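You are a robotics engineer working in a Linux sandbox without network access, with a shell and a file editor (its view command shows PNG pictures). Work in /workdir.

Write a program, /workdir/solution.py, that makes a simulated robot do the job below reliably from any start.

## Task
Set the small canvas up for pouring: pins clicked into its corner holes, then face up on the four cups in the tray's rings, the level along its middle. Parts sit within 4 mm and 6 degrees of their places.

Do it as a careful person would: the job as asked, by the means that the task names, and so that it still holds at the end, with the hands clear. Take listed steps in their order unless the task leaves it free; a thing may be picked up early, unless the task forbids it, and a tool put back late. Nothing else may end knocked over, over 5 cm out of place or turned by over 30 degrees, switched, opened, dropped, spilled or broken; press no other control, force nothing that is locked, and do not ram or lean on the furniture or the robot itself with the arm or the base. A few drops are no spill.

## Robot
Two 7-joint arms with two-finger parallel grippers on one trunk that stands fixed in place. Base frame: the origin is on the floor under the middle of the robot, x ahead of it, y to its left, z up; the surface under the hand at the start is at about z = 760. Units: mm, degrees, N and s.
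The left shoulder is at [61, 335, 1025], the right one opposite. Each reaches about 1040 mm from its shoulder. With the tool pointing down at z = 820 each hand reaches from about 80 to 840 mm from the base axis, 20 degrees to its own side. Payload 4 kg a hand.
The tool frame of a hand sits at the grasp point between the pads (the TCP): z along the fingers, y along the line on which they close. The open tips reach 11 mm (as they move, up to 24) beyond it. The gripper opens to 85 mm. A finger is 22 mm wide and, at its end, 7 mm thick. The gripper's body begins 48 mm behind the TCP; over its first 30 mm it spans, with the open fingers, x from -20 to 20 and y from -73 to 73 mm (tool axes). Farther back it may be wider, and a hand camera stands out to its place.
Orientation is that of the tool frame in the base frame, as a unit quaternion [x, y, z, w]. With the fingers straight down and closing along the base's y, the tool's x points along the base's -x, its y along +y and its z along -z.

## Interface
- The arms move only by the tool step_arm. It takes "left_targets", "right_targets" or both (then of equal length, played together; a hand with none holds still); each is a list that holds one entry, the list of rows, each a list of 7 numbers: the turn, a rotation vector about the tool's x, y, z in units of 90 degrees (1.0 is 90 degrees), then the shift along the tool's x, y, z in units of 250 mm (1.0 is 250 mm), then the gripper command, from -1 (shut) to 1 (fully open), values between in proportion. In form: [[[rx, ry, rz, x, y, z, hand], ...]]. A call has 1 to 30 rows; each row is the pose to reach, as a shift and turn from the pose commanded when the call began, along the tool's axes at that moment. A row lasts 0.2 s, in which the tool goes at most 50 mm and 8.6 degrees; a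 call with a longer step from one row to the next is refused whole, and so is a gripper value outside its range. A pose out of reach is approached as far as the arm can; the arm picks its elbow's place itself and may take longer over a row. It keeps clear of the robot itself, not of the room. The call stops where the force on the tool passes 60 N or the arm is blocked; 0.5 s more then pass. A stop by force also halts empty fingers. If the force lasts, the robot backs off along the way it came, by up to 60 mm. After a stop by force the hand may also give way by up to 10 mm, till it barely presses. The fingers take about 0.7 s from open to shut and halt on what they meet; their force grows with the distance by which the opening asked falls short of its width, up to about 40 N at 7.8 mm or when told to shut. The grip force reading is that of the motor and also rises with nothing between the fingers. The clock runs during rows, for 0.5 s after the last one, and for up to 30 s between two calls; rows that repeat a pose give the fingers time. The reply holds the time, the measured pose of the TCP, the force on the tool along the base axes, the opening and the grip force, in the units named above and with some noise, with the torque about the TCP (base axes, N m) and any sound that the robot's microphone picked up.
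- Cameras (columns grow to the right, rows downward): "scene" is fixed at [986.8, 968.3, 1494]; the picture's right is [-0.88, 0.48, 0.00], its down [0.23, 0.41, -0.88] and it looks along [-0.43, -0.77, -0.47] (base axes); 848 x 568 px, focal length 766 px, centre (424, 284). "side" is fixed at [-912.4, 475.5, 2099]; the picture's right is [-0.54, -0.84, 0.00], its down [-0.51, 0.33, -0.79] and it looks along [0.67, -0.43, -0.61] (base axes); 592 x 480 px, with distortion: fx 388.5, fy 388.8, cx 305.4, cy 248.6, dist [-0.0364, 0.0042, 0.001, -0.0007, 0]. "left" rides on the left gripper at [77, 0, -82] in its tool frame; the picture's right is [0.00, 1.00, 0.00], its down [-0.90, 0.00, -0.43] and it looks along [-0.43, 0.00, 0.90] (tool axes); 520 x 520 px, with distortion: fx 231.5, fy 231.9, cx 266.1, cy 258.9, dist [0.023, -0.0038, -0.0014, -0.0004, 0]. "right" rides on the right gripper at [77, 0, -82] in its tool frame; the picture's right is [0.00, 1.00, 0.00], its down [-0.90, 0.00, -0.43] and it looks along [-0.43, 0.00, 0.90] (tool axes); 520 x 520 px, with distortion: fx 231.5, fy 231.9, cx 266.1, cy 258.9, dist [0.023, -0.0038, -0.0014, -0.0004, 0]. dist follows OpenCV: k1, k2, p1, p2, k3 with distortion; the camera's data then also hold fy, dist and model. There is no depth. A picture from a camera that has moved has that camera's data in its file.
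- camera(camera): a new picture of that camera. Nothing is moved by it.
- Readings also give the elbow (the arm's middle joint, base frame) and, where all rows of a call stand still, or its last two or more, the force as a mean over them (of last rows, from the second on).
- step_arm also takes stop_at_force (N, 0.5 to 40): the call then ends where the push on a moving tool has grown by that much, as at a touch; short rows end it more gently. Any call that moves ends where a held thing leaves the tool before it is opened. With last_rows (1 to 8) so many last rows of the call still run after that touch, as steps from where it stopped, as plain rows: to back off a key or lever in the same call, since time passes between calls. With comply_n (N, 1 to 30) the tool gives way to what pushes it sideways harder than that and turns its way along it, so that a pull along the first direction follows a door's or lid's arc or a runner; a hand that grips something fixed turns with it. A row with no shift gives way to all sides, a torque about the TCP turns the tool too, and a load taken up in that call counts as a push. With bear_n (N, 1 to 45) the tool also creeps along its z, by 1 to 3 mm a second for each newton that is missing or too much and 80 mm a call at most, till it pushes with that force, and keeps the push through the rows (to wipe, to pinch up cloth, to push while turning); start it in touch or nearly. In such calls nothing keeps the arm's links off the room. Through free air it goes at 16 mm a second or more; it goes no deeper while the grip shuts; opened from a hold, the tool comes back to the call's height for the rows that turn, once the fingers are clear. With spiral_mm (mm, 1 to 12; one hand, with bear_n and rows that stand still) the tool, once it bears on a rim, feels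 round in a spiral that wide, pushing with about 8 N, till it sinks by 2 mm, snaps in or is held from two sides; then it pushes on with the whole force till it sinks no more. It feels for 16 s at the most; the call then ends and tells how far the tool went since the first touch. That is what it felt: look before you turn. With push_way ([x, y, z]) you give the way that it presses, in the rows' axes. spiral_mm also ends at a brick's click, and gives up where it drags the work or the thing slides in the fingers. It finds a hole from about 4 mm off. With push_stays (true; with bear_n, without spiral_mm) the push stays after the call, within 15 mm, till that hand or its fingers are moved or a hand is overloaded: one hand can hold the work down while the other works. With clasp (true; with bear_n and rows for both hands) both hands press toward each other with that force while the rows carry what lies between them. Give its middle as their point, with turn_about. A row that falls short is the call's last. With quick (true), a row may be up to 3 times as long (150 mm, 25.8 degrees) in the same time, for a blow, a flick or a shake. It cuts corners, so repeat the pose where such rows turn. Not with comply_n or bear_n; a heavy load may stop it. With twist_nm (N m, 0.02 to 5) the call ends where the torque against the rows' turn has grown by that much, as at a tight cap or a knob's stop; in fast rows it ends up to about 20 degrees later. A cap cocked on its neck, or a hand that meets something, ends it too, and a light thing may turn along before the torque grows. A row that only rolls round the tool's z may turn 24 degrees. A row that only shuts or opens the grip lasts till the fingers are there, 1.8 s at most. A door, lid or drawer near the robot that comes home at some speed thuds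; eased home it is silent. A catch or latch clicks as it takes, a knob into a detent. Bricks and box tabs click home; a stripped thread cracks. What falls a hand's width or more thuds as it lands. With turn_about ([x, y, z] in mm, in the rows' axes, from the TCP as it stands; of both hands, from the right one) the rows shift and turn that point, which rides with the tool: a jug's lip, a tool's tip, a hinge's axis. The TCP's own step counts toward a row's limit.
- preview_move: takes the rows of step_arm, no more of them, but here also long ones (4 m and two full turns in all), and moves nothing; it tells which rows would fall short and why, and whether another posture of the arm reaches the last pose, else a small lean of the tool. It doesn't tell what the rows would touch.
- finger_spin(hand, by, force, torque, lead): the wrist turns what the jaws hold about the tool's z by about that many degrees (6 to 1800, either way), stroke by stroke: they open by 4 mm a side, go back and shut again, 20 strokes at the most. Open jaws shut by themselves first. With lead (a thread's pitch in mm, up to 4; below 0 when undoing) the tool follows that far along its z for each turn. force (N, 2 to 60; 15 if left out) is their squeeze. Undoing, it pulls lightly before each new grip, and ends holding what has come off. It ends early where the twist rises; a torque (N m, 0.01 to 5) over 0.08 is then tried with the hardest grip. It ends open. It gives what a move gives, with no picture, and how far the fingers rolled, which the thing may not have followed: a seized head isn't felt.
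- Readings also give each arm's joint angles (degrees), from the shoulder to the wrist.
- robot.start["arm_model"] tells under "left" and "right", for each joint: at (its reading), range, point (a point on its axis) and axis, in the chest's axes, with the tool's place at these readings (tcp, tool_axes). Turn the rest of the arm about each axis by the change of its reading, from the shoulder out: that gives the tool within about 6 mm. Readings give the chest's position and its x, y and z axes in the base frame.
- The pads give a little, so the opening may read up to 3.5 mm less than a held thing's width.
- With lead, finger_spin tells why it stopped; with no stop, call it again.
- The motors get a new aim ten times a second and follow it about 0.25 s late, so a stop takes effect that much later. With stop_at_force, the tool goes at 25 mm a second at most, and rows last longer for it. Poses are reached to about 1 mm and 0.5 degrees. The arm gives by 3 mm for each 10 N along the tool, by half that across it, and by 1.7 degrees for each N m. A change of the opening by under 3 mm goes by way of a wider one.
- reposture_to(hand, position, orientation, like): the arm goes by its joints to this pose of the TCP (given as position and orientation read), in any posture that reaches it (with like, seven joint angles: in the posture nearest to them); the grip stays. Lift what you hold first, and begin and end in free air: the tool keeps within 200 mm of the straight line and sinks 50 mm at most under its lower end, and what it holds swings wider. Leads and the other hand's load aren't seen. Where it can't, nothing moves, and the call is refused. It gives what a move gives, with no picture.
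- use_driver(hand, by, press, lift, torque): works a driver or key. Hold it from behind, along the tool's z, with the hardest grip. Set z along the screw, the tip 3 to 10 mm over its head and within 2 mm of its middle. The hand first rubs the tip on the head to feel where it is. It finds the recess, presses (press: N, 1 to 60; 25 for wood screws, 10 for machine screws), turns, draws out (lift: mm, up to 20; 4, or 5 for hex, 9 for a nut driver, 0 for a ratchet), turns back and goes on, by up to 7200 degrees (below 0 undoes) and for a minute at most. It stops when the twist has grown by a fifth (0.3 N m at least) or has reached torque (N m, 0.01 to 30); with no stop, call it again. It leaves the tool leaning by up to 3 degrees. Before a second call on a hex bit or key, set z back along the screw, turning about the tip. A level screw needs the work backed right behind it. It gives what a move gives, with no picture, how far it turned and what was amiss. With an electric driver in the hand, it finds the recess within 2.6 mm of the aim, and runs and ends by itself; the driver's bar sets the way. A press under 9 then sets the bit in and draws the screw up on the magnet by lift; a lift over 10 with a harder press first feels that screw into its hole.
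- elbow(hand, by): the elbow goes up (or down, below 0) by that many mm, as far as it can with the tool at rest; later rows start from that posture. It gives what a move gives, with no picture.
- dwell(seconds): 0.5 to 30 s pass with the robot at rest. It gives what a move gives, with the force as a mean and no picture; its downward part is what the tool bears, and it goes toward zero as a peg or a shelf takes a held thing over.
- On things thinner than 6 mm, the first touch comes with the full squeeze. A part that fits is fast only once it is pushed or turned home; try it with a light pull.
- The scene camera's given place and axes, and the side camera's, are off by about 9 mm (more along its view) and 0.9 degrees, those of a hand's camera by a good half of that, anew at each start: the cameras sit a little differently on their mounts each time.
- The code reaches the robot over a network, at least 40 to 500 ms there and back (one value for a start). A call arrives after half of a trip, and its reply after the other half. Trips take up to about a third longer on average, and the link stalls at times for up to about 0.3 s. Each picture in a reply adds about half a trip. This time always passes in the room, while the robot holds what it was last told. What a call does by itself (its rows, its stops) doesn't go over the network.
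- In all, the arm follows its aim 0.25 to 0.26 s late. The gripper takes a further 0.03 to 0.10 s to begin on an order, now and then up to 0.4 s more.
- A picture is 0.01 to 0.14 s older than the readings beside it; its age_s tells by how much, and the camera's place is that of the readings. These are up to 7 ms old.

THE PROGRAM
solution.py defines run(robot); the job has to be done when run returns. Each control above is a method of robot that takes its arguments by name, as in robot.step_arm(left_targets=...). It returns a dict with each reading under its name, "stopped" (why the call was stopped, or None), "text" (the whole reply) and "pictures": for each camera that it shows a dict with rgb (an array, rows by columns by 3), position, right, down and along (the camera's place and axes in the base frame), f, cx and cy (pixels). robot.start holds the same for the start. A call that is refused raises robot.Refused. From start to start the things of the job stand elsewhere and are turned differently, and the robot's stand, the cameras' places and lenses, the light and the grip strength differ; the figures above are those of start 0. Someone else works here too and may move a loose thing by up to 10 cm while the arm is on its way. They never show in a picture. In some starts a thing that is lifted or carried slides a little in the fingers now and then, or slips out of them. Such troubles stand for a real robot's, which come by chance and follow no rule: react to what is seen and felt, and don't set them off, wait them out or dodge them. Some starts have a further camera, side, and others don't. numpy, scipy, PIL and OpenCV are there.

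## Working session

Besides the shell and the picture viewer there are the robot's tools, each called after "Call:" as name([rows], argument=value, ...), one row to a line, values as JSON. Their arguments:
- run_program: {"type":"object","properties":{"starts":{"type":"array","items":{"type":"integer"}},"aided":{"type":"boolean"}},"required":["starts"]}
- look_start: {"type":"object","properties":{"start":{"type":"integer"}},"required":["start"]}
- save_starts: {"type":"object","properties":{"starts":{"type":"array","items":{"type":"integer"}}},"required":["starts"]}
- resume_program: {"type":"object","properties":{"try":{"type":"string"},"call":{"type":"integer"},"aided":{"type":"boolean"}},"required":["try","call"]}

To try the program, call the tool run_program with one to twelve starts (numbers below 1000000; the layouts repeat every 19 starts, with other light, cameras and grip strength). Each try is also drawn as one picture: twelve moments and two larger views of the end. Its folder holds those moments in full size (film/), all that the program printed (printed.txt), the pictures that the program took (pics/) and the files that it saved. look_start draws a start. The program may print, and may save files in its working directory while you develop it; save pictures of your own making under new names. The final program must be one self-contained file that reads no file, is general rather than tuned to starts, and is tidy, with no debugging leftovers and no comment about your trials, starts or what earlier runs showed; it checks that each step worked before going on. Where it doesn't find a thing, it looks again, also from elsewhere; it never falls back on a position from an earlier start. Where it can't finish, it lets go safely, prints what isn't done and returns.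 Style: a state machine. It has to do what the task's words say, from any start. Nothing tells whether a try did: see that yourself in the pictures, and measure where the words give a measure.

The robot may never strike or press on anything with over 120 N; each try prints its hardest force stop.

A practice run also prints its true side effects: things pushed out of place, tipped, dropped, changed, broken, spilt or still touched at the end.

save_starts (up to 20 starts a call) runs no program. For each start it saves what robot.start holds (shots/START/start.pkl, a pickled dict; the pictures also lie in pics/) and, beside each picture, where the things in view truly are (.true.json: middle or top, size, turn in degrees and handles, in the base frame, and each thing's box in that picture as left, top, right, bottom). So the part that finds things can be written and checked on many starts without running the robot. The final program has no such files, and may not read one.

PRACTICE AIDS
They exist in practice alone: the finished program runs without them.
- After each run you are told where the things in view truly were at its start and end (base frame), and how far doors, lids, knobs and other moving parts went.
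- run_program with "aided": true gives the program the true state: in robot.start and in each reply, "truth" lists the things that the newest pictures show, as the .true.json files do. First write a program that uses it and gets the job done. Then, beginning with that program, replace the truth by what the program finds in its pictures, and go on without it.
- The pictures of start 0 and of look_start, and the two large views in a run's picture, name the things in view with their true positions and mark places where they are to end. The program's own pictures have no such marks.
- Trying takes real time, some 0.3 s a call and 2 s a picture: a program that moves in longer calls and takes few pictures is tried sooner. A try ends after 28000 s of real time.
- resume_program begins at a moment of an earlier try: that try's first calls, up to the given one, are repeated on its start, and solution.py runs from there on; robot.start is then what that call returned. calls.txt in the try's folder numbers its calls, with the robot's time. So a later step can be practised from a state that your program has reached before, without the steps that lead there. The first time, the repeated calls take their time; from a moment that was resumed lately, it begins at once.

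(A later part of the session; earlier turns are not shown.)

```bash
cd /workdir && awk 'NR>60 && NR<330 {d=$2-p; p=$2; printf "%s:%s%.1f ", $1, ($4=="camera"?"C":""), d} ' runs/060_start398/calls.txt | sed 's/:C0\.[0-9]/:C/g' | fold -w 220
```

```text
61:C140.1 62:4.6 63:C 64:4.5 65:4.1 66:C 67:2.3 68:1.4 69:1.8 70:1.3 71:4.1 72:4.2 73:C 74:1.2 75:1.4 76:1.1 77:1.1 78:1.1 79:1.7 80:1.6 81:1.5 82:1.4 83:3.3 84:C 85:2.2 86:C 87:4.6 88:C 89:5.3 90:C 91:2.3 92:1.1 93:1.2 
94:1.4 95:1.6 96:1.3 97:4.3 98:4.1 99:C 100:2.2 101:1.5 102:1.3 103:3.7 104:C 105:2.7 106:C 107:3.8 108:3.5 109:C 110:3.3 111:C 112:3.0 113:2.9 114:C 115:3.4 116:3.1 117:C 118:2.3 119:1.5 120:1.1 121:1.8 122:1.3 123:3.1 
124:4.4 125:2.9 126:2.2 127:2.3 128:3.3 129:3.2 130:C 131:1.4 132:1.3 133:1.2 134:1.1 135:1.1 136:1.1 137:1.1 138:1.6 139:1.6 140:1.5 141:1.3 142:2.2 143:C 144:4.2 145:C 146:2.8 147:1.3 148:1.1 149:1.5 150:1.9 151:3.0 15
2:1.3 153:3.0 154:C 155:4.0 156:C 157:3.9 158:C 159:3.7 160:3.3 161:C 162:2.3 163:1.1 164:1.1 165:1.5 166:1.7 167:1.3 168:3.2 169:3.1 170:C 171:2.1 172:1.5 173:1.4 174:2.6 175:C 176:2.3 177:C 178:4.0 179:C 180:3.1 181:C 
182:3.6 183:3.5 184:C 185:3.9 186:3.5 187:C 188:2.2 189:1.2 190:1.1 191:1.5 192:1.7 193:1.3 194:3.9 195:3.9 196:C 197:1.3 198:1.3 199:1.1 200:1.7 201:1.7 202:1.9 203:1.3 204:3.1 205:C 206:3.9 207:3.5 208:C 209:4.5 210:1.
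1 211:1.2 212:1.5 213:1.9 214:2.0 215:1.9 216:1.9 217:2.9 218:1.3 219:2.4 220:C 221:3.3 222:3.1 223:C 224:1.9 225:1.3 226:1.3 227:3.3 228:1.6 229:C 230:2.0 231:C 232:2.5 233:C 234:2.0 235:C 236:2.7 237:1.7 238:C 239:2.0 
240:C 241:2.4 242:C 243:2.1 244:C 245:3.0 246:7.5 247:C 248:3.1 249:2.9 250:C 251:3.6 252:1.1 253:1.1 254:1.4 255:1.9 256:1.9 257:2.9 258:1.4 259:5.5 260:C 261:2.8 262:C 263:3.8 264:C 265:5.5 266:5.0 267:C 268:2.3 269:1.
5 270:1.7 271:1.4 272:3.9 273:4.0 274:C 275:2.1 276:1.5 277:1.4 278:3.5 279:C 280:2.3 281:C 282:4.0 283:C 284:3.3 285:2.9 286:C 287:3.3 288:C 289:2.4 290:C 291:2.3 292:1.1 293:1.1 294:1.5 295:1.7 296:1.4 297:3.7 298:3.8 
299:3.5 300:C 301:1.2 302:1.4 303:1.1 304:1.6 305:1.4 306:1.6 307:1.3 308:3.3 309:3.1 310:3.2 311:C 312:4.5 313:C 314:5.4 315:C 316:2.4 317:1.1 318:1.1 319:1.5 320:1.8 321:1.1 322:3.5 323:3.1 324:C 325:4.6 326:C 327:3.3 
328:C 329:1.7 
```

Call:
run_program(starts=[455,456,457,458,459,461,463,464,469,470,471,473])

```text
start 455: the program ran to its end; ended at 843 s after 449 calls; force stops 0; side effects: none; picture: runs/061_start455/film.png
truly, at the start (base frame, mm): drip tray middle [720.0, 50.0, 776.0], turned -90.0 degrees; riser cup middle [534.0, 56.0, 793.0], turned -62.0 degrees; riser cup middle [730.0, -296.0, 793.0], turned 119.0 degrees; riser cup middle [744.0, -163.0, 793.0], turned -75.0 degrees; riser cup middle [849.0, -154.0, 793.0], turned 89.0 degrees; small canvas middle [778.0, 349.0, 777.0], turned -101.0 degrees; pocket level middle [523.0, -157.0, 783.0], turned -107.0 degrees; giant push pin middle [509.0, 228.0, 769.0], turned -172.0 degrees; giant push pin middle [585.0, 184.0, 777.0], turned 106.0 degrees; giant push pin middle [570.0, 426.0, 777.0], turned 100.0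 degrees; giant push pin middle [542.0, 331.0, 777.0], turned -66.0 degrees; cork block middle [585.0, 310.0, 776.0], turned -90.0 degrees; blue work board middle [685.0, 50.0, 764.0], turned -90.0 degrees
truly, at the end (base frame, mm): drip tray middle [720.0, 50.0, 776.0], turned -90.0 degrees; riser cup middle [660.0, 136.0, 797.0], turned -47.0 degrees; riser cup middle [660.0, -35.0, 797.0], turned 119.0 degrees; riser cup middle [781.0, 137.0, 797.0], turned -90.0 degrees; riser cup middle [781.0, -36.0, 797.0], turned 89.0 degrees; small canvas middle [721.0, 50.0, 855.0], turned -90.0 degrees; pocket level middle [721.0, 48.0, 879.0], turned -90.0 degrees; giant push pin middle [781.0, -35.0, 839.0], turned -57.0 degrees; giant push pin middle [781.0, 136.0, 839.0], turned -13.0 degrees; giant push pin middle [661.0, -35.0, 839.0], turned 127.0 degrees; giant push pin middle [661.0, 136.0, 839.0], turned 30.0 degrees; cork block middle [585.0, 310.0, 776.0], turned -90.0 degrees
truly, parts that move: teal paint bottle nozzle turns from 0 (shut) to 180 (open) degrees: 0 at the start, 0 to 0 on the way, 0 at the end; dark blue paint bottle nozzle turns from 0 (shut) to 180 (open) degrees: 0 at the start, 0 to 0 on the way, 0 at the end
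The canvas is set up for pouring.

start 456: the program ran to its end; ended at 697 s after 376 calls; force stops 0; side effects: none; picture: runs/061_start456/film.png
truly, at the start (base frame, mm): drip tray middle [589.0, -98.0, 776.0], turned 84.0 degrees; riser cup middle [622.0, -312.0, 793.0], turned -63.0 degrees; riser cup middle [584.0, -428.0, 793.0], turned 99.0 degrees; riser cup middle [797.0, -166.0, 793.0], turned -78.0 degrees; riser cup middle [784.0, -298.0, 793.0], turned -71.0 degrees; small canvas middle [695.0, 173.0, 777.0], turned -90.0 degrees; pocket level middle [490.0, -362.0, 783.0], turned 114.0 degrees; giant push pin middle [477.0, 84.0, 777.0], turned -164.0 degrees; giant push pin middle [490.0, 131.0, 777.0], turned 60.0 degrees; giant push pin middle [568.0, 254.0, 777.0], turned 70.0 degrees; giant push pin middle [491.0, 247.0, 777.0], turned -179.0 degrees; cork block middle [535.0, 160.0, 776.0], turned -90.0 degrees; blue work board middle [635.0, -100.0, 764.0], turned -90.0 degrees
truly, at the end (base frame, mm): drip tray middle [589.0, -98.0, 776.0], turned 84.0 degrees; riser cup middle [657.0, -19.0, 797.0], turned -63.0 degrees; riser cup middle [521.0, -177.0, 797.0], turned 100.0 degrees; riser cup middle [640.0, -188.0, 797.0], turned -78.0 degrees; riser cup middle [537.0, -7.0, 797.0], turned -71.0 degrees; small canvas middle [590.0, -98.0, 855.0], turned -96.0 degrees; pocket level middle [589.0, -98.0, 879.0], turned 84.0 degrees; giant push pin middle [538.0, -7.0, 839.0], turned -3.0 degrees; giant push pin middle [658.0, -19.0, 839.0], turned 21.0 degrees; giant push pin middle [521.0, -177.0, 839.0], turned 53.0 degrees; pour stand leaflet middle [625.0, 570.0, 893.0], turned -60.0 degrees; cork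 block middle [535.0, 160.0, 776.0], turned -90.0 degrees
The canvas is set up for pouring.

start 457: the program ran to its end; ended at 715 s after 382 calls; force stops 0; side effects: push pin on the floor; picture: runs/061_start457/film.png
truly, at the start (base frame, mm): drip tray middle [620.0, -100.0, 776.0], turned -90.0 degrees; riser cup middle [567.0, -297.0, 793.0], turned 16.0 degrees; riser cup middle [460.0, -202.0, 793.0], turned 4.0 degrees; riser cup middle [711.0, -291.0, 793.0], turned 96.0 degrees; riser cup middle [740.0, -469.0, 792.0], turned 103.0 degrees; small canvas middle [645.0, 173.0, 777.0], turned -90.0 degrees; pocket level middle [599.0, -424.0, 783.0], turned 34.0 degrees; giant push pin middle [429.0, -59.0, 777.0], turned 161.0 degrees; giant push pin middle [404.0, -59.0, 769.0], turned -167.0 degrees; giant push pin middle [410.0, 157.0, 771.0], turned -75.0 degrees; giant push pin middle [434.0, 249.0, 777.0], turned -112.0 degrees; cork block middle [485.0, 160.0, 776.0], turned -90.0 degrees; blue work board middle [585.0, -100.0, 764.0], turned -90.0 degrees; paint cup middle [760.0, -675.0, 816.0], turned -70.0 degrees
truly, at the end (base frame, mm): drip tray middle [620.0, -100.0, 776.0], turned -90.0 degrees; riser cup middle [567.0, -297.0, 793.0], turned 16.0 degrees; riser cup middle [460.0, -202.0, 793.0], turned 4.0 degrees; riser cup middle [711.0, -291.0, 793.0], turned 96.0 degrees; riser cup middle [740.0, -469.0, 792.0], turned 103.0 degrees; small canvas middle [645.0, 172.0, 777.0], turned -90.0 degrees; pocket level middle [599.0, -424.0, 783.0], turned 34.0 degrees; giant push pin middle [705.0, 257.0, 793.0], turned 156.0 degrees; giant push pin middle [225.0, 11.0, 9.0], turned 118.0 degrees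; giant push pin middle [704.0, 86.0, 793.0], turned -89.0 degrees; giant push pin middle [584.0, 86.0, 793.0], turned 12.0 degrees; pour stand leaflet middle [578.0, 542.0, 893.0], turned -59.0 degrees; cork block middle [485.0, 160.0, 776.0], turned -90.0 degrees
truly, parts that move: dryer switch slides from 0 (shut) to 16 (open) mm: -0 at the start, -0 to -0 on the way, -0 at the end
PICK_PIN: the pin has slipped out of the left hand
PICK_PIN: no loose pin is in sight
PICK_PIN: no loose pin is in sight
PICK_PIN: no loose pin is in sight
PICK_PIN: no loose pin is in sight
PICK_PIN: no loose pin is in sight
PICK_PIN: no loose pin is in sight
PICK_PIN: no loose pin is in sight
PICK_PIN: no loose pin is in sight
PICK_PIN: no loose pin is in sight
PICK_PIN: no loose pin is in sight
PICK_PIN: no loose pin is in sight
Not done: pins in the canvas, cups in the rings, canvas on the cups, level on the canvas

start 458: the program ran to its end; ended at 841 s after 423 calls; force stops 0; side effects: none; picture: runs/061_start458/film.png
truly, at the start (base frame, mm): drip tray middle [570.0, 0.0, 776.0], turned -90.0 degrees; riser cup middle [560.0, -219.0, 793.0], turned -177.0 degrees; riser cup middle [575.0, -308.0, 793.0], turned 93.0 degrees; riser cup middle [693.0, -300.0, 793.0], turned 80.0 degrees; riser cup middle [588.0, -405.0, 790.0], turned -9.0 degrees; small canvas middle [629.0, 285.0, 777.0], turned -82.0 degrees; pocket level middle [433.0, -301.0, 783.0], turned -82.0 degrees; giant push pin middle [355.0, 207.0, 771.0], turned -121.0 degrees; giant push pin middle [400.0, 114.0, 777.0], turned -147.0 degrees; giant push pin middle [396.0, 28.0, 777.0], turned -108.0 degrees; giant push pin middle [405.0, 405.0, 769.0], turned -109.0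 degrees; blue work board middle [535.0, 0.0, 764.0], turned -90.0 degrees; cork block middle [435.0, 260.0, 776.0], turned -90.0 degrees; teal paint bottle middle [824.0, 92.0, 870.0], turned -91.0 degrees; gold paint bottle middle [823.0, 47.0, 870.0], turned -91.0 degrees; dark blue paint bottle middle [826.0, -91.0, 870.0], turned -92.0 degrees
truly, at the end (base frame, mm): drip tray middle [570.0, 0.0, 776.0], turned -90.0 degrees; riser cup middle [629.0, 86.0, 797.0], turned -175.0 degrees; riser cup middle [510.0, 87.0, 797.0], turned 94.0 degrees; riser cup middle [631.0, -86.0, 797.0], turned 81.0 degrees; riser cup middle [509.0, -86.0, 797.0], turned -9.0 degrees; small canvas middle [570.0, 1.0, 855.0], turned -90.0 degrees; pocket level middle [570.0, -1.0, 879.0], turned -90.0 degrees; giant push pin middle [510.0, -85.0, 839.0], turned -48.0 degrees; giant push pin middle [511.0, 86.0, 839.0], turned 13.0 degrees; giant push pin middle [631.0, 86.0, 839.0], turned 159.0 degrees; cork block middle [435.0, 260.0, 776.0], turned -90.0 degrees; pour stand leaflet middle [540.0, 673.0, 893.0], turned -60.0 degrees; paint cup middle [710.0, -575.0, 816.0], turned -70.0 degrees
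truly, parts that move: teal paint bottle nozzle turns from 0 (shut) to 180 (open) degrees: 0 at the start, 0 to 0 on the way, 0 at the end; dark blue paint bottle nozzle turns from 0 (shut) to 180 (open) degrees: 0 at the start, 0 to 0 on the way, 0 at the end
PLACE_CUP: the right arm stopped in row 7 (right hand): the held thing left the tool; the commanded pose is now the measured one
The canvas is set up for pouring.

start 459: the program ran to its end; ended at 797 s after 459 calls; force stops 0; side effects: none; picture: runs/061_start459/film.png
truly, at the start (base frame, mm): drip tray middle [620.0, 50.0, 776.0], turned -90.0 degrees; riser cup middle [527.0, -166.0, 793.0], turned -142.0 degrees; riser cup middle [544.0, -350.0, 790.0], turned -96.0 degrees; riser cup middle [696.0, -156.0, 793.0], turned -133.0 degrees; riser cup middle [729.0, -341.0, 791.0], turned -52.0 degrees; small canvas middle [670.0, 326.0, 777.0], turned 93.0 degrees; pocket level middle [386.0, -33.0, 769.0], turned -103.0 degrees; giant push pin middle [450.0, 277.0, 777.0], turned -1.0 degrees; giant push pin middle [419.0, 472.0, 769.0], turned 49.0 degrees; giant push pin middle [535.0, 332.0, 777.0], turned -126.0 degrees; giant push pin middle [461.0, -33.0, 777.0], turned -30.0 degrees; cork block middle [485.0, 310.0, 776.0], turned -90.0 degrees; blue work board middle [585.0, 50.0, 764.0], turned -90.0 degrees; teal paint bottle middle [874.0, 142.0, 870.0], turned -91.0 degrees; gold paint bottle middle [873.0, 97.0, 870.0], turned -91.0 degrees; cream paint bottle middle [874.0, 53.0, 870.0], turned -91.0 degrees
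truly, at the end (base frame, mm): drip tray middle [620.0, 50.0, 776.0], turned -90.0 degrees; riser cup middle [680.0, 137.0, 797.0], turned -172.0 degrees; riser cup middle [559.0, -35.0, 797.0], turned -96.0 degrees; riser cup middle [681.0, -37.0, 797.0], turned -133.0 degrees; riser cup middle [560.0, 135.0, 797.0], turned -52.0 degrees; small canvas middle [620.0, 50.0, 855.0], turned 90.0 degrees; pocket level middle [620.0, 50.0, 879.0], turned 90.0 degrees; giant push pin middle [680.0, 135.0, 839.0], turned 56.0 degrees; giant push pin middle [560.0, 135.0, 839.0], turned -99.0 degrees; giant push pin middle [680.0, -36.0, 839.0], turned -8.0 degrees; giant push pin middle [560.0, -36.0, 839.0], turned 164.0 degrees; cork block middle [485.0, 310.0, 776.0], turned -90.0 degrees; pour stand leaflet middle [575.0, 720.0, 893.0], turned -60.0 degrees
PICK_CUP: the cup has moved
The canvas is set up for pouring.

start 461: the program ran to its end; ended at 755 s after 400 calls; force stops 0; side effects: none; picture: runs/061_start461/film.png
truly, at the start (base frame, mm): drip tray middle [670.0, 50.0, 776.0], turned -90.0 degrees; riser cup middle [452.0, 1.0, 790.0], turned 37.0 degrees; riser cup middle [640.0, -212.0, 793.0], turned -5.0 degrees; riser cup middle [756.0, -145.0, 793.0], turned -23.0 degrees; riser cup middle [730.0, -271.0, 793.0], turned -116.0 degrees; small canvas middle [704.0, 358.0, 777.0], turned 12.0 degrees; pocket level middle [507.0, -288.0, 783.0], turned -170.0 degrees; giant push pin middle [516.0, 414.0, 777.0], turned -71.0 degrees; giant push pin middle [466.0, 182.0, 773.0], turned -90.0 degrees; giant push pin middle [638.0, 214.0, 777.0], turned 46.0 degrees; giant push pin middle [461.0, 221.0, 771.0], turned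 -132.0 degrees; cork block middle [535.0, 310.0, 776.0], turned -90.0 degrees; blue work board middle [635.0, 50.0, 764.0], turned -90.0 degrees
truly, at the end (base frame, mm): drip tray middle [670.0, 50.0, 776.0], turned -90.0 degrees; riser cup middle [729.0, -36.0, 797.0], turned -52.0 degrees; riser cup middle [611.0, 135.0, 797.0], turned -4.0 degrees; riser cup middle [730.0, 136.0, 797.0], turned -24.0 degrees; riser cup middle [609.0, -35.0, 797.0], turned -116.0 degrees; small canvas middle [671.0, 51.0, 855.0], turned 89.0 degrees; pocket level middle [671.0, 49.0, 879.0], turned 90.0 degrees; giant push pin middle [732.0, 136.0, 839.0], turned 100.0 degrees; giant push pin middle [610.0, -34.0, 839.0], turned -67.0 degrees; giant push pin middle [612.0, 137.0, 839.0], turned -157.0 degrees; cork block middle [535.0, 310.0, 776.0], turned -90.0 degrees; pour stand leaflet middle [636.0, 705.0, 893.0], turned -58.0 degrees
The canvas is set up for pouring.

start 463: the program ran to its end; ended at 675 s after 361 calls; force stops 0; side effects: none; picture: runs/061_start463/film.png
truly, at the start (base frame, mm): drip tray middle [670.0, 0.0, 776.0], turned -90.0 degrees; riser cup middle [647.0, -228.0, 793.0], turned -136.0 degrees; riser cup middle [631.0, -358.0, 793.0], turned -152.0 degrees; riser cup middle [778.0, -200.0, 793.0], turned -135.0 degrees; riser cup middle [740.0, -310.0, 793.0], turned 120.0 degrees; small canvas middle [695.0, 273.0, 777.0], turned -90.0 degrees; pocket level middle [504.0, -252.0, 783.0], turned -34.0 degrees; giant push pin middle [490.0, 42.0, 777.0], turned 11.0 degrees; giant push pin middle [590.0, 406.0, 769.0], turned 151.0 degrees; giant push pin middle [484.0, 151.0, 777.0], turned -43.0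 degrees; giant push pin middle [521.0, -49.0, 777.0], turned -3.0 degrees; cork block middle [535.0, 260.0, 776.0], turned -90.0 degrees; blue work board middle [635.0, 0.0, 764.0], turned -90.0 degrees
truly, at the end (base frame, mm): drip tray middle [670.0, 0.0, 776.0], turned -90.0 degrees; riser cup middle [730.0, -87.0, 797.0], turned -136.0 degrees; riser cup middle [609.0, -85.0, 797.0], turned -152.0 degrees; riser cup middle [730.0, 86.0, 797.0], turned -135.0 degrees; riser cup middle [609.0, 85.0, 797.0], turned 120.0 degrees; small canvas middle [671.0, 0.0, 856.0], turned -90.0 degrees; pocket level middle [672.0, 0.0, 880.0], turned -90.0 degrees; giant push pin middle [731.0, -85.0, 839.0], turned 169.0 degrees; giant push pin middle [611.0, 86.0, 839.0], turned -153.0 degrees; giant push pin middle [611.0, -85.0, 839.0], turned 142.0 degrees; giant push pin middle [731.0, 86.0, 839.0], turned 9.0 degrees; cork block middle [535.0, 260.0, 776.0], turned -90.0 degrees; pour stand leaflet middle [644.0, 682.0, 893.0], turned -61.0 degrees
truly, parts that move: dark blue paint bottle nozzle turns from 0 (shut) to 180 (open) degrees: 0 at the start, 0 to 0 on the way, 0 at the end
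The canvas is set up for pouring.

start 464: the program ran to its end; ended at 691 s after 384 calls; force stops 0; side effects: none; picture: runs/061_start464/film.png
truly, at the start (base frame, mm): drip tray middle [635.0, 8.0, 776.0], turned -89.0 degrees; riser cup middle [460.0, 24.0, 793.0], turned -92.0 degrees; riser cup middle [408.0, -266.0, 791.0], turned 118.0 degrees; riser cup middle [681.0, -229.0, 793.0], turned -120.0 degrees; riser cup middle [686.0, -346.0, 793.0], turned 60.0 degrees; small canvas middle [645.0, 273.0, 777.0], turned -90.0 degrees; pocket level middle [497.0, -354.0, 783.0], turned 93.0 degrees; giant push pin middle [537.0, 329.0, 777.0], turned -172.0 degrees; giant push pin middle [409.0, -5.0, 769.0], turned -177.0 degrees; giant push pin middle [409.0, 107.0, 769.0], turned 5.0 degrees; giant push pin middle [406.0, 231.0, 771.0], turned 88.0 degrees; cork block middle [485.0, 260.0, 776.0], turned -90.0 degrees; blue work board middle [585.0, 0.0, 764.0], turned -90.0 degrees; paint cup middle [760.0, -575.0, 816.0], turned -70.0 degrees; stand cup middle [837.0, -425.0, 786.0], turned -10.0 degrees
truly, at the end (base frame, mm): drip tray middle [635.0, 8.0, 776.0], turned -89.0 degrees; riser cup middle [694.0, 93.0, 797.0], turned -137.0 degrees; riser cup middle [573.0, 93.0, 797.0], turned 104.0 degrees; riser cup middle [696.0, -76.0, 797.0], turned -120.0 degrees; riser cup middle [577.0, -78.0, 797.0], turned 60.0 degrees; small canvas middle [635.0, 8.0, 855.0], turned -89.0 degrees; pocket level middle [635.0, 9.0, 879.0], turned 90.0 degrees; giant push pin middle [693.0, 94.0, 839.0], turned -56.0 degrees; cork block middle [485.0, 260.0, 776.0], turned -90.0 degrees; pour stand leaflet middle [583.0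, 670.0, 893.0], turned -58.0 degrees
truly, parts that move: dark blue paint bottle nozzle turns from 0 (shut) to 180 (open) degrees: 0 at the start, 0 to 0 on the way, 0 at the end
The canvas is set up for pouring.

start 469: the program ran to its end; ended at 1006 s after 551 calls; force stops 0; side effects: none; picture: runs/061_start469/film.png
truly, at the start (base frame, mm): drip tray middle [670.0, -100.0, 776.0], turned -90.0 degrees; riser cup middle [474.0, -343.0, 793.0], turned -99.0 degrees; riser cup middle [624.0, -502.0, 790.0], turned 137.0 degrees; riser cup middle [795.0, -297.0, 793.0], turned 17.0 degrees; riser cup middle [728.0, -474.0, 793.0], turned 91.0 degrees; small canvas middle [720.0, 193.0, 777.0], turned -123.0 degrees; pocket level middle [478.0, -221.0, 783.0], turned 84.0 degrees; giant push pin middle [442.0, -24.0, 769.0], turned -21.0 degrees; giant push pin middle [567.0, 235.0, 777.0], turned 162.0 degrees; giant push pin middle [499.0, -51.0, 777.0], turned 117.0 degrees; giant push pin middle [466.0, 95.0, 773.0], turned -67.0 degrees; cork block middle [535.0, 160.0, 776.0], turned -90.0 degrees; blue work board middle [635.0, -100.0, 764.0], turned -90.0 degrees
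truly, at the end (base frame, mm): drip tray middle [670.0, -100.0, 776.0], turned -90.0 degrees; riser cup middle [730.0, -185.0, 797.0], turned -100.0 degrees; riser cup middle [611.0, -186.0, 797.0], turned 137.0 degrees; riser cup middle [730.0, -16.0, 797.0], turned 17.0 degrees; riser cup middle [610.0, -14.0, 797.0], turned 91.0 degrees; small canvas middle [670.0, -100.0, 856.0], turned -90.0 degrees; pocket level middle [669.0, -101.0, 880.0], turned 90.0 degrees; giant push pin middle [610.0, -186.0, 839.0], turned 34.0 degrees; pour stand leaflet middle [637.0, 568.0, 893.0], turned -57.0 degrees; cork block middle [535.0, 160.0, 776.0], turned -90.0 degrees
PRESS_PIN: the pin isn't in its hole
PICK_PIN: something is in the way to the pin
The canvas is set up for pouring.

start 470: the program ran to its end; ended at 806 s after 433 calls; force stops 0; side effects: none; picture: runs/061_start470/film.png
truly, at the start (base frame, mm): drip tray middle [670.0, -50.0, 776.0], turned -90.0 degrees; riser cup middle [475.0, -173.0, 793.0], turned -30.0 degrees; riser cup middle [606.0, -446.0, 791.0], turned 34.0 degrees; riser cup middle [740.0, -265.0, 793.0], turned 50.0 degrees; riser cup middle [747.0, -441.0, 792.0], turned 87.0 degrees; small canvas middle [718.0, 250.0, 777.0], turned 118.0 degrees; pocket level middle [485.0, -321.0, 783.0], turned -107.0 degrees; giant push pin middle [495.0, 249.0, 777.0], turned 156.0 degrees; giant push pin middle [489.0, 48.0, 777.0], turned 88.0 degrees; giant push pin middle [490.0, 124.0, 777.0], turned 91.0 degrees; giant push pin middle [577.0, 261.0, 777.0], turned -33.0 degrees; blue work board middle [635.0, -50.0, 764.0], turned -90.0 degrees; cork block middle [535.0, 210.0, 776.0], turned -90.0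 degrees; teal paint bottle middle [924.0, 42.0, 870.0], turned -91.0 degrees; gold paint bottle middle [923.0, -2.0, 870.0], turned -91.0 degrees; paint cup middle [810.0, -625.0, 816.0], turned -70.0 degrees
truly, at the end (base frame, mm): drip tray middle [670.0, -50.0, 776.0], turned -90.0 degrees; riser cup middle [730.0, -136.0, 797.0], turned -29.0 degrees; riser cup middle [609.0, -136.0, 797.0], turned 34.0 degrees; riser cup middle [730.0, 36.0, 797.0], turned 65.0 degrees; riser cup middle [610.0, 36.0, 797.0], turned 86.0 degrees; small canvas middle [671.0, -49.0, 855.0], turned 89.0 degrees; pocket level middle [670.0, -49.0, 879.0], turned -90.0 degrees; pour stand leaflet middle [625.0, 620.0, 893.0], turned -60.0 degrees; cork block middle [535.0, 210.0, 776.0], turned -90.0 degrees
truly, parts that move: dryer switch slides from 0 (shut) to 16 (open) mm: -0 at the start, -0 to -0 on the way, -0 at the end
PICK_PIN: the pin has moved
The canvas is set up for pouring.

start 471: the program ran to its end; ended at 895 s after 508 calls; force stops 0; side effects: none; picture: runs/061_start471/film.png
truly, at the start (base frame, mm): drip tray middle [670.0, -50.0, 776.0], turned -90.0 degrees; riser cup middle [606.0, -304.0, 793.0], turned 49.0 degrees; riser cup middle [449.0, -249.0, 790.0], turned 27.0 degrees; riser cup middle [776.0, -251.0, 793.0], turned -153.0 degrees; riser cup middle [714.0, -362.0, 793.0], turned 66.0 degrees; small canvas middle [719.0, 223.0, 777.0], turned -165.0 degrees; pocket level middle [535.0, -310.0, 783.0], turned -86.0 degrees; giant push pin middle [479.0, 176.0, 777.0], turned 139.0 degrees; giant push pin middle [457.0, -71.0, 769.0], turned -166.0 degrees; giant push pin middle [492.0, 18.0, 777.0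], turned -65.0 degrees; giant push pin middle [522.0, -133.0, 777.0], turned 177.0 degrees; cork block middle [535.0, 210.0, 776.0], turned -90.0 degrees; blue work board middle [635.0, -50.0, 764.0], turned -90.0 degrees
truly, at the end (base frame, mm): drip tray middle [670.0, -50.0, 776.0], turned -90.0 degrees; riser cup middle [729.0, -135.0, 797.0], turned 44.0 degrees; riser cup middle [611.0, 36.0, 797.0], turned -4.0 degrees; riser cup middle [730.0, 36.0, 797.0], turned -137.0 degrees; riser cup middle [610.0, -135.0, 797.0], turned 66.0 degrees; small canvas middle [670.0, -49.0, 855.0], turned -91.0 degrees; pocket level middle [670.0, -49.0, 879.0], turned -90.0 degrees; cork block middle [535.0, 210.0, 776.0], turned -90.0 degrees; pour stand leaflet middle [631.0, 632.0, 893.0], turned -60.0 degrees
PRESS_PIN: the pin isn't in its hole
SEAT_PIN: the left arm stopped in row 12 (left hand): the held thing left the tool; the commanded pose is now the measured one
The canvas is set up for pouring.

start 473: the program ran to its end; ended at 717 s after 391 calls; force stops 0; side effects: none; picture: runs/061_start473/film.png
truly, at the start (base frame, mm): drip tray middle [616.0, 92.0, 776.0], turned -91.0 degrees; riser cup middle [521.0, -162.0, 793.0], turned -151.0 degrees; riser cup middle [535.0, -308.0, 790.0], turned -180.0 degrees; riser cup middle [703.0, -230.0, 793.0], turned -112.0 degrees; riser cup middle [632.0, -319.0, 785.0], turned 167.0 degrees; small canvas middle [696.0, 343.0, 777.0], turned 178.0 degrees; pocket level middle [435.0, 53.0, 783.0], turned -123.0 degrees; giant push pin middle [442.0, 518.0, 769.0], turned 44.0 degrees; giant push pin middle [552.0, 311.0, 777.0], turned -169.0 degrees; giant push pin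 middle [443.0, 244.0, 777.0], turned -28.0 degrees; giant push pin middle [420.0, 322.0, 775.0], turned -66.0 degrees; cork block middle [487.0, 355.0, 776.0], turned -91.0 degrees; blue work board middle [581.0, 93.0, 764.0], turned -91.0 degrees; teal paint bottle middle [874.0, 192.0, 870.0], turned -91.0 degrees; gold paint bottle middle [873.0, 147.0, 870.0], turned -91.0 degrees; cream paint bottle middle [874.0, 103.0, 870.0], turned -91.0 degrees
truly, at the end (base frame, mm): drip tray middle [616.0, 92.0, 776.0], turned -91.0 degrees; riser cup middle [679.0, 177.0, 797.0], turned 164.0 degrees; riser cup middle [675.0, 5.0, 797.0], turned -179.0 degrees; riser cup middle [558.0, 178.0, 797.0], turned -112.0 degrees; riser cup middle [554.0, 8.0, 797.0], turned 167.0 degrees; small canvas middle [616.0, 92.0, 855.0], turned 89.0 degrees; pocket level middle [617.0, 92.0, 879.0], turned 89.0 degrees; giant push pin middle [558.0, 179.0, 839.0], turned -52.0 degrees; giant push pin middle [678.0, 176.0, 839.0], turned 60.0 degrees; cork block middle [487.0, 355.0, 776.0], turned -91.0 degrees; paint cup middle [760.0, -475.0, 816.0], turned -70.0 degrees
The canvas is set up for pouring.
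```

```bash
cd /workdir; cmp solution.py solution_v12.py && echo same; wc -l solution.py; ls runs | tail -15; cat runs/061_start457/printed.txt | tail -40
```

```text
same
2286 solution.py
059_start398
059_start417
060_start398
061_start455
061_start456
061_start457
061_start458
061_start459
061_start461
061_start463
061_start464
061_start469
061_start470
061_start471
061_start473
PICK_PIN: the pin has slipped out of the left hand
PICK_PIN: no loose pin is in sight
PICK_PIN: no loose pin is in sight
PICK_PIN: no loose pin is in sight
PICK_PIN: no loose pin is in sight
PICK_PIN: no loose pin is in sight
PICK_PIN: no loose pin is in sight
PICK_PIN: no loose pin is in sight
PICK_PIN: no loose pin is in sight
PICK_PIN: no loose pin is in sight
PICK_PIN: no loose pin is in sight
PICK_PIN: no loose pin is in sight
Not done: pins in the canvas, cups in the rings, canvas on the cups, level on the canvas
```

View /workdir/runs/061_start457/film.png

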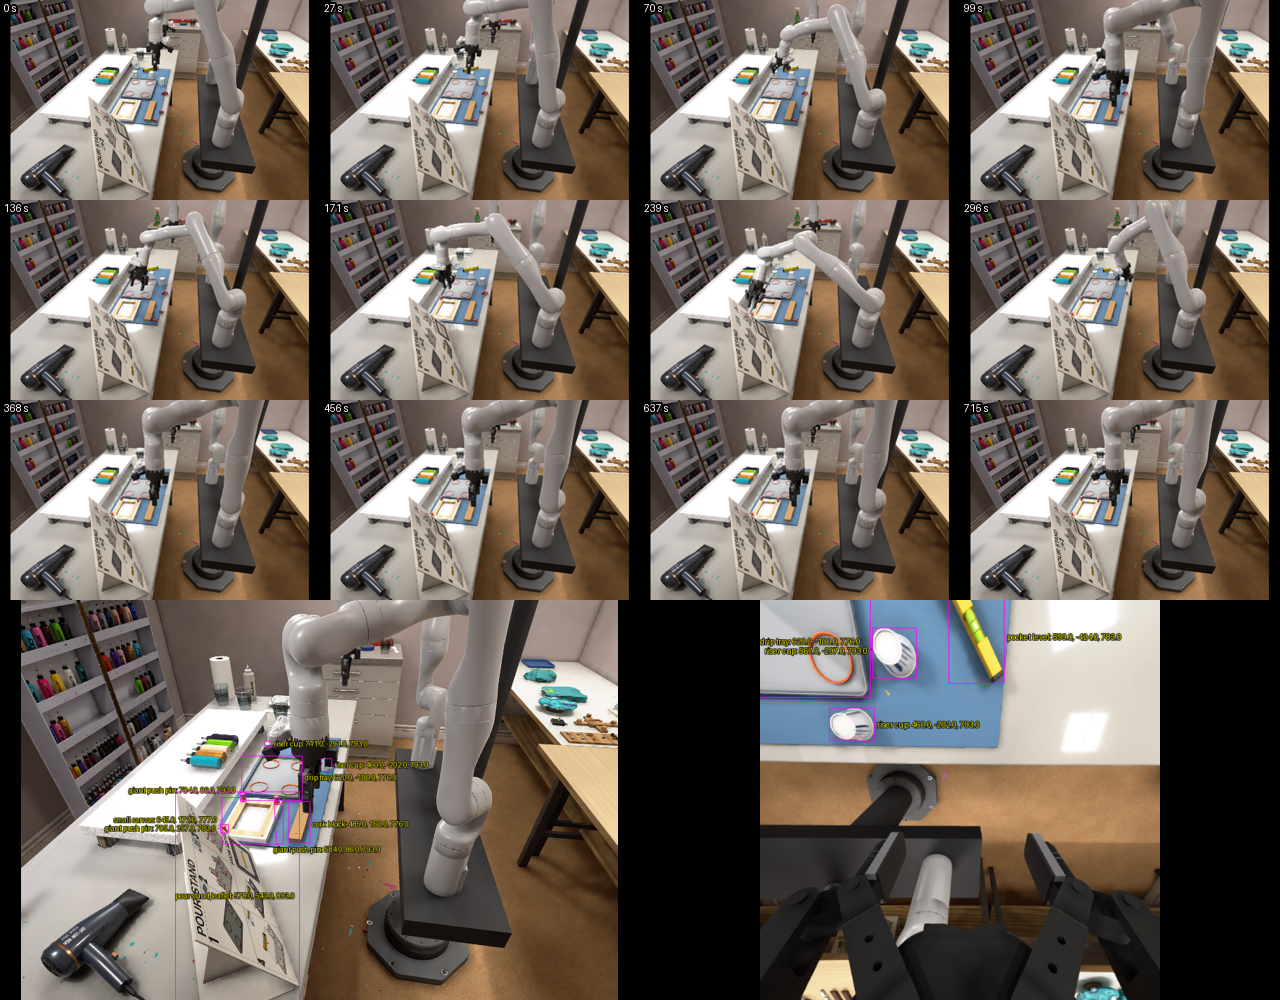

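```bash
cd /workdir; ls runs/061_start457; ls runs/061_start457/pics | wc -l; wc -l runs/061_start457/calls.txt; cut -c1-220 runs/061_start457/calls.txt | sed -n 1,200p; ls src; wc -l src/*
```

```text
calls.txt
film
film.png
pics
printed.txt
solution.py
274
382 runs/061_start457/calls.txt
1 3.7 s step_arm
2 7.3 s step_arm
3 10.8 s step_arm
4 14.5 s step_arm
5 17.9 s step_arm
6 19.5 s step_arm
7 19.7 s camera
8 21.6 s step_arm
9 21.8 s camera
10 24.4 s step_arm
11 24.5 s camera
12 26.6 s step_arm
13 26.8 s camera
14 29.2 s step_arm
15 30.9 s step_arm
16 31.1 s camera
17 33.1 s step_arm
18 33.3 s camera
19 36.5 s step_arm
20 36.7 s camera
21 39.3 s step_arm
22 39.6 s camera
23 42.0 s step_arm
24 45.9 s step_arm
25 46.0 s camera
26 50.6 s step_arm
27 50.8 s camera
28 55.6 s step_arm
29 60.3 s step_arm
30 60.4 s camera
31 63.8 s step_arm
32 64.0 s camera
33 67.2 s step_arm
34 70.3 s step_arm
35 70.5 s camera
36 74.9 s step_arm
37 79.0 s step_arm
38 82.0 s step_arm
39 82.2 s camera
40 86.2 s step_arm
41 86.3 s camera
42 90.3 s step_arm
43 94.0 s step_arm
44 94.2 s camera
45 99.2 s step_arm
46 99.5 s camera
47 104.5 s step_arm
48 104.7 s camera
49 109.0 s step_arm
50 118.3 s step_arm
51 118.5 s camera
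52 122.5 s step_arm
53 122.7 s camera
54 126.3 s step_arm
55 129.6 s step_arm
56 129.8 s camera
57 132.6 s step_arm
58 132.8 s camera
59 136.4 s step_arm
60 136.6 s camera
61 139.9 s step_arm
62 140.2 s camera
63 142.3 s step_arm
64 143.8 s step_arm
65 144.9 s step_arm
66 146.4 s step_arm
67 147.7 s step_arm
68 152.0 s step_arm
69 156.3 s step_arm
70 156.5 s camera
71 157.7 s step_arm
72 159.0 s step_arm
73 160.1 s step_arm
74 161.1 s step_arm
75 162.8 s step_arm
76 164.3 s step_arm
77 165.9 s step_arm
78 167.2 s step_arm
79 170.6 s step_arm
80 170.7 s camera
81 174.1 s step_arm
82 174.3 s camera
83 177.9 s step_arm
84 179.0 s step_arm
85 180.6 s step_arm
86 182.4 s step_arm
87 185.3 s step_arm
88 186.6 s step_arm
89 190.8 s step_arm
90 190.9 s camera
91 195.3 s step_arm
92 195.5 s camera
93 199.1 s step_arm
94 202.4 s step_arm
95 202.6 s camera
96 205.8 s step_arm
97 206.0 s camera
98 210.0 s step_arm
99 210.2 s camera
100 214.6 s step_arm
101 214.8 s camera
102 217.1 s step_arm
103 218.5 s step_arm
104 219.7 s step_arm
105 221.3 s step_arm
106 222.6 s step_arm
107 226.2 s step_arm
108 229.6 s step_arm
109 229.8 s camera
110 231.0 s step_arm
111 232.3 s step_arm
112 233.4 s step_arm
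113 235.0 s step_arm
114 236.5 s step_arm
115 238.1 s step_arm
116 239.5 s step_arm
117 243.2 s step_arm
118 243.4 s camera
119 245.8 s step_arm
120 245.9 s camera
121 249.3 s step_arm
122 249.5 s camera
123 252.2 s step_arm
124 252.3 s camera
125 256.9 s step_arm
126 257.2 s camera
127 262.2 s step_arm
128 262.3 s camera
129 264.5 s step_arm
130 265.9 s step_arm
131 267.6 s step_arm
132 268.9 s step_arm
133 273.3 s step_arm
134 277.4 s step_arm
135 277.6 s camera
136 278.8 s step_arm
137 280.1 s step_arm
138 281.2 s step_arm
139 282.2 s step_arm
140 283.3 s step_arm
141 284.9 s step_arm
142 286.3 s step_arm
143 287.7 s step_arm
144 289.0 s step_arm
145 292.7 s step_arm
146 292.9 s camera
147 295.5 s step_arm
148 295.7 s camera
149 299.5 s step_arm
150 299.7 s camera
151 304.0 s step_arm
152 307.1 s step_arm
153 307.3 s camera
154 309.7 s step_arm
155 311.9 s step_arm
156 313.0 s step_arm
157 314.5 s step_arm
158 315.8 s step_arm
159 317.4 s step_arm
160 318.7 s step_arm
161 320.0 s step_arm
162 323.6 s step_arm
163 325.1 s step_arm
164 325.2 s camera
165 327.2 s step_arm
166 327.4 s camera
167 330.3 s step_arm
168 330.5 s camera
169 332.6 s step_arm
170 332.8 s camera
171 335.0 s step_arm
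172 336.9 s step_arm
173 337.0 s camera
174 339.0 s step_arm
175 339.2 s camera
176 342.4 s step_arm
177 342.5 s camera
178 345.1 s step_arm
179 345.2 s camera
180 348.0 s step_arm
181 353.6 s step_arm
182 354.9 s step_arm
183 356.8 s step_arm
184 357.0 s camera
185 358.9 s step_arm
186 359.1 s camera
187 362.1 s step_arm
188 362.3 s camera
189 364.9 s step_arm
190 365.0 s camera
191 367.6 s step_arm
192 369.3 s step_arm
193 369.5 s camera
194 371.6 s step_arm
195 371.8 s camera
196 375.2 s step_arm
197 375.4 s camera
198 378.4 s step_arm
199 378.6 s camera
200 380.9 s step_arm
00_head.py
a_geom.py
b_kin.py
c_room.py
d_view.py
e_fit.py
f_things.py
g_pin.py
h_arm.py
i_scene.py
j_grips.py
k_job.py
    23 src/00_head.py
   101 src/a_geom.py
    83 src/b_kin.py
    76 src/c_room.py
   200 src/d_view.py
   128 src/e_fit.py
   235 src/f_things.py
   131 src/g_pin.py
   215 src/h_arm.py
   133 src/i_scene.py
   156 src/j_grips.py
   799 src/k_job.py
  2280 total
```

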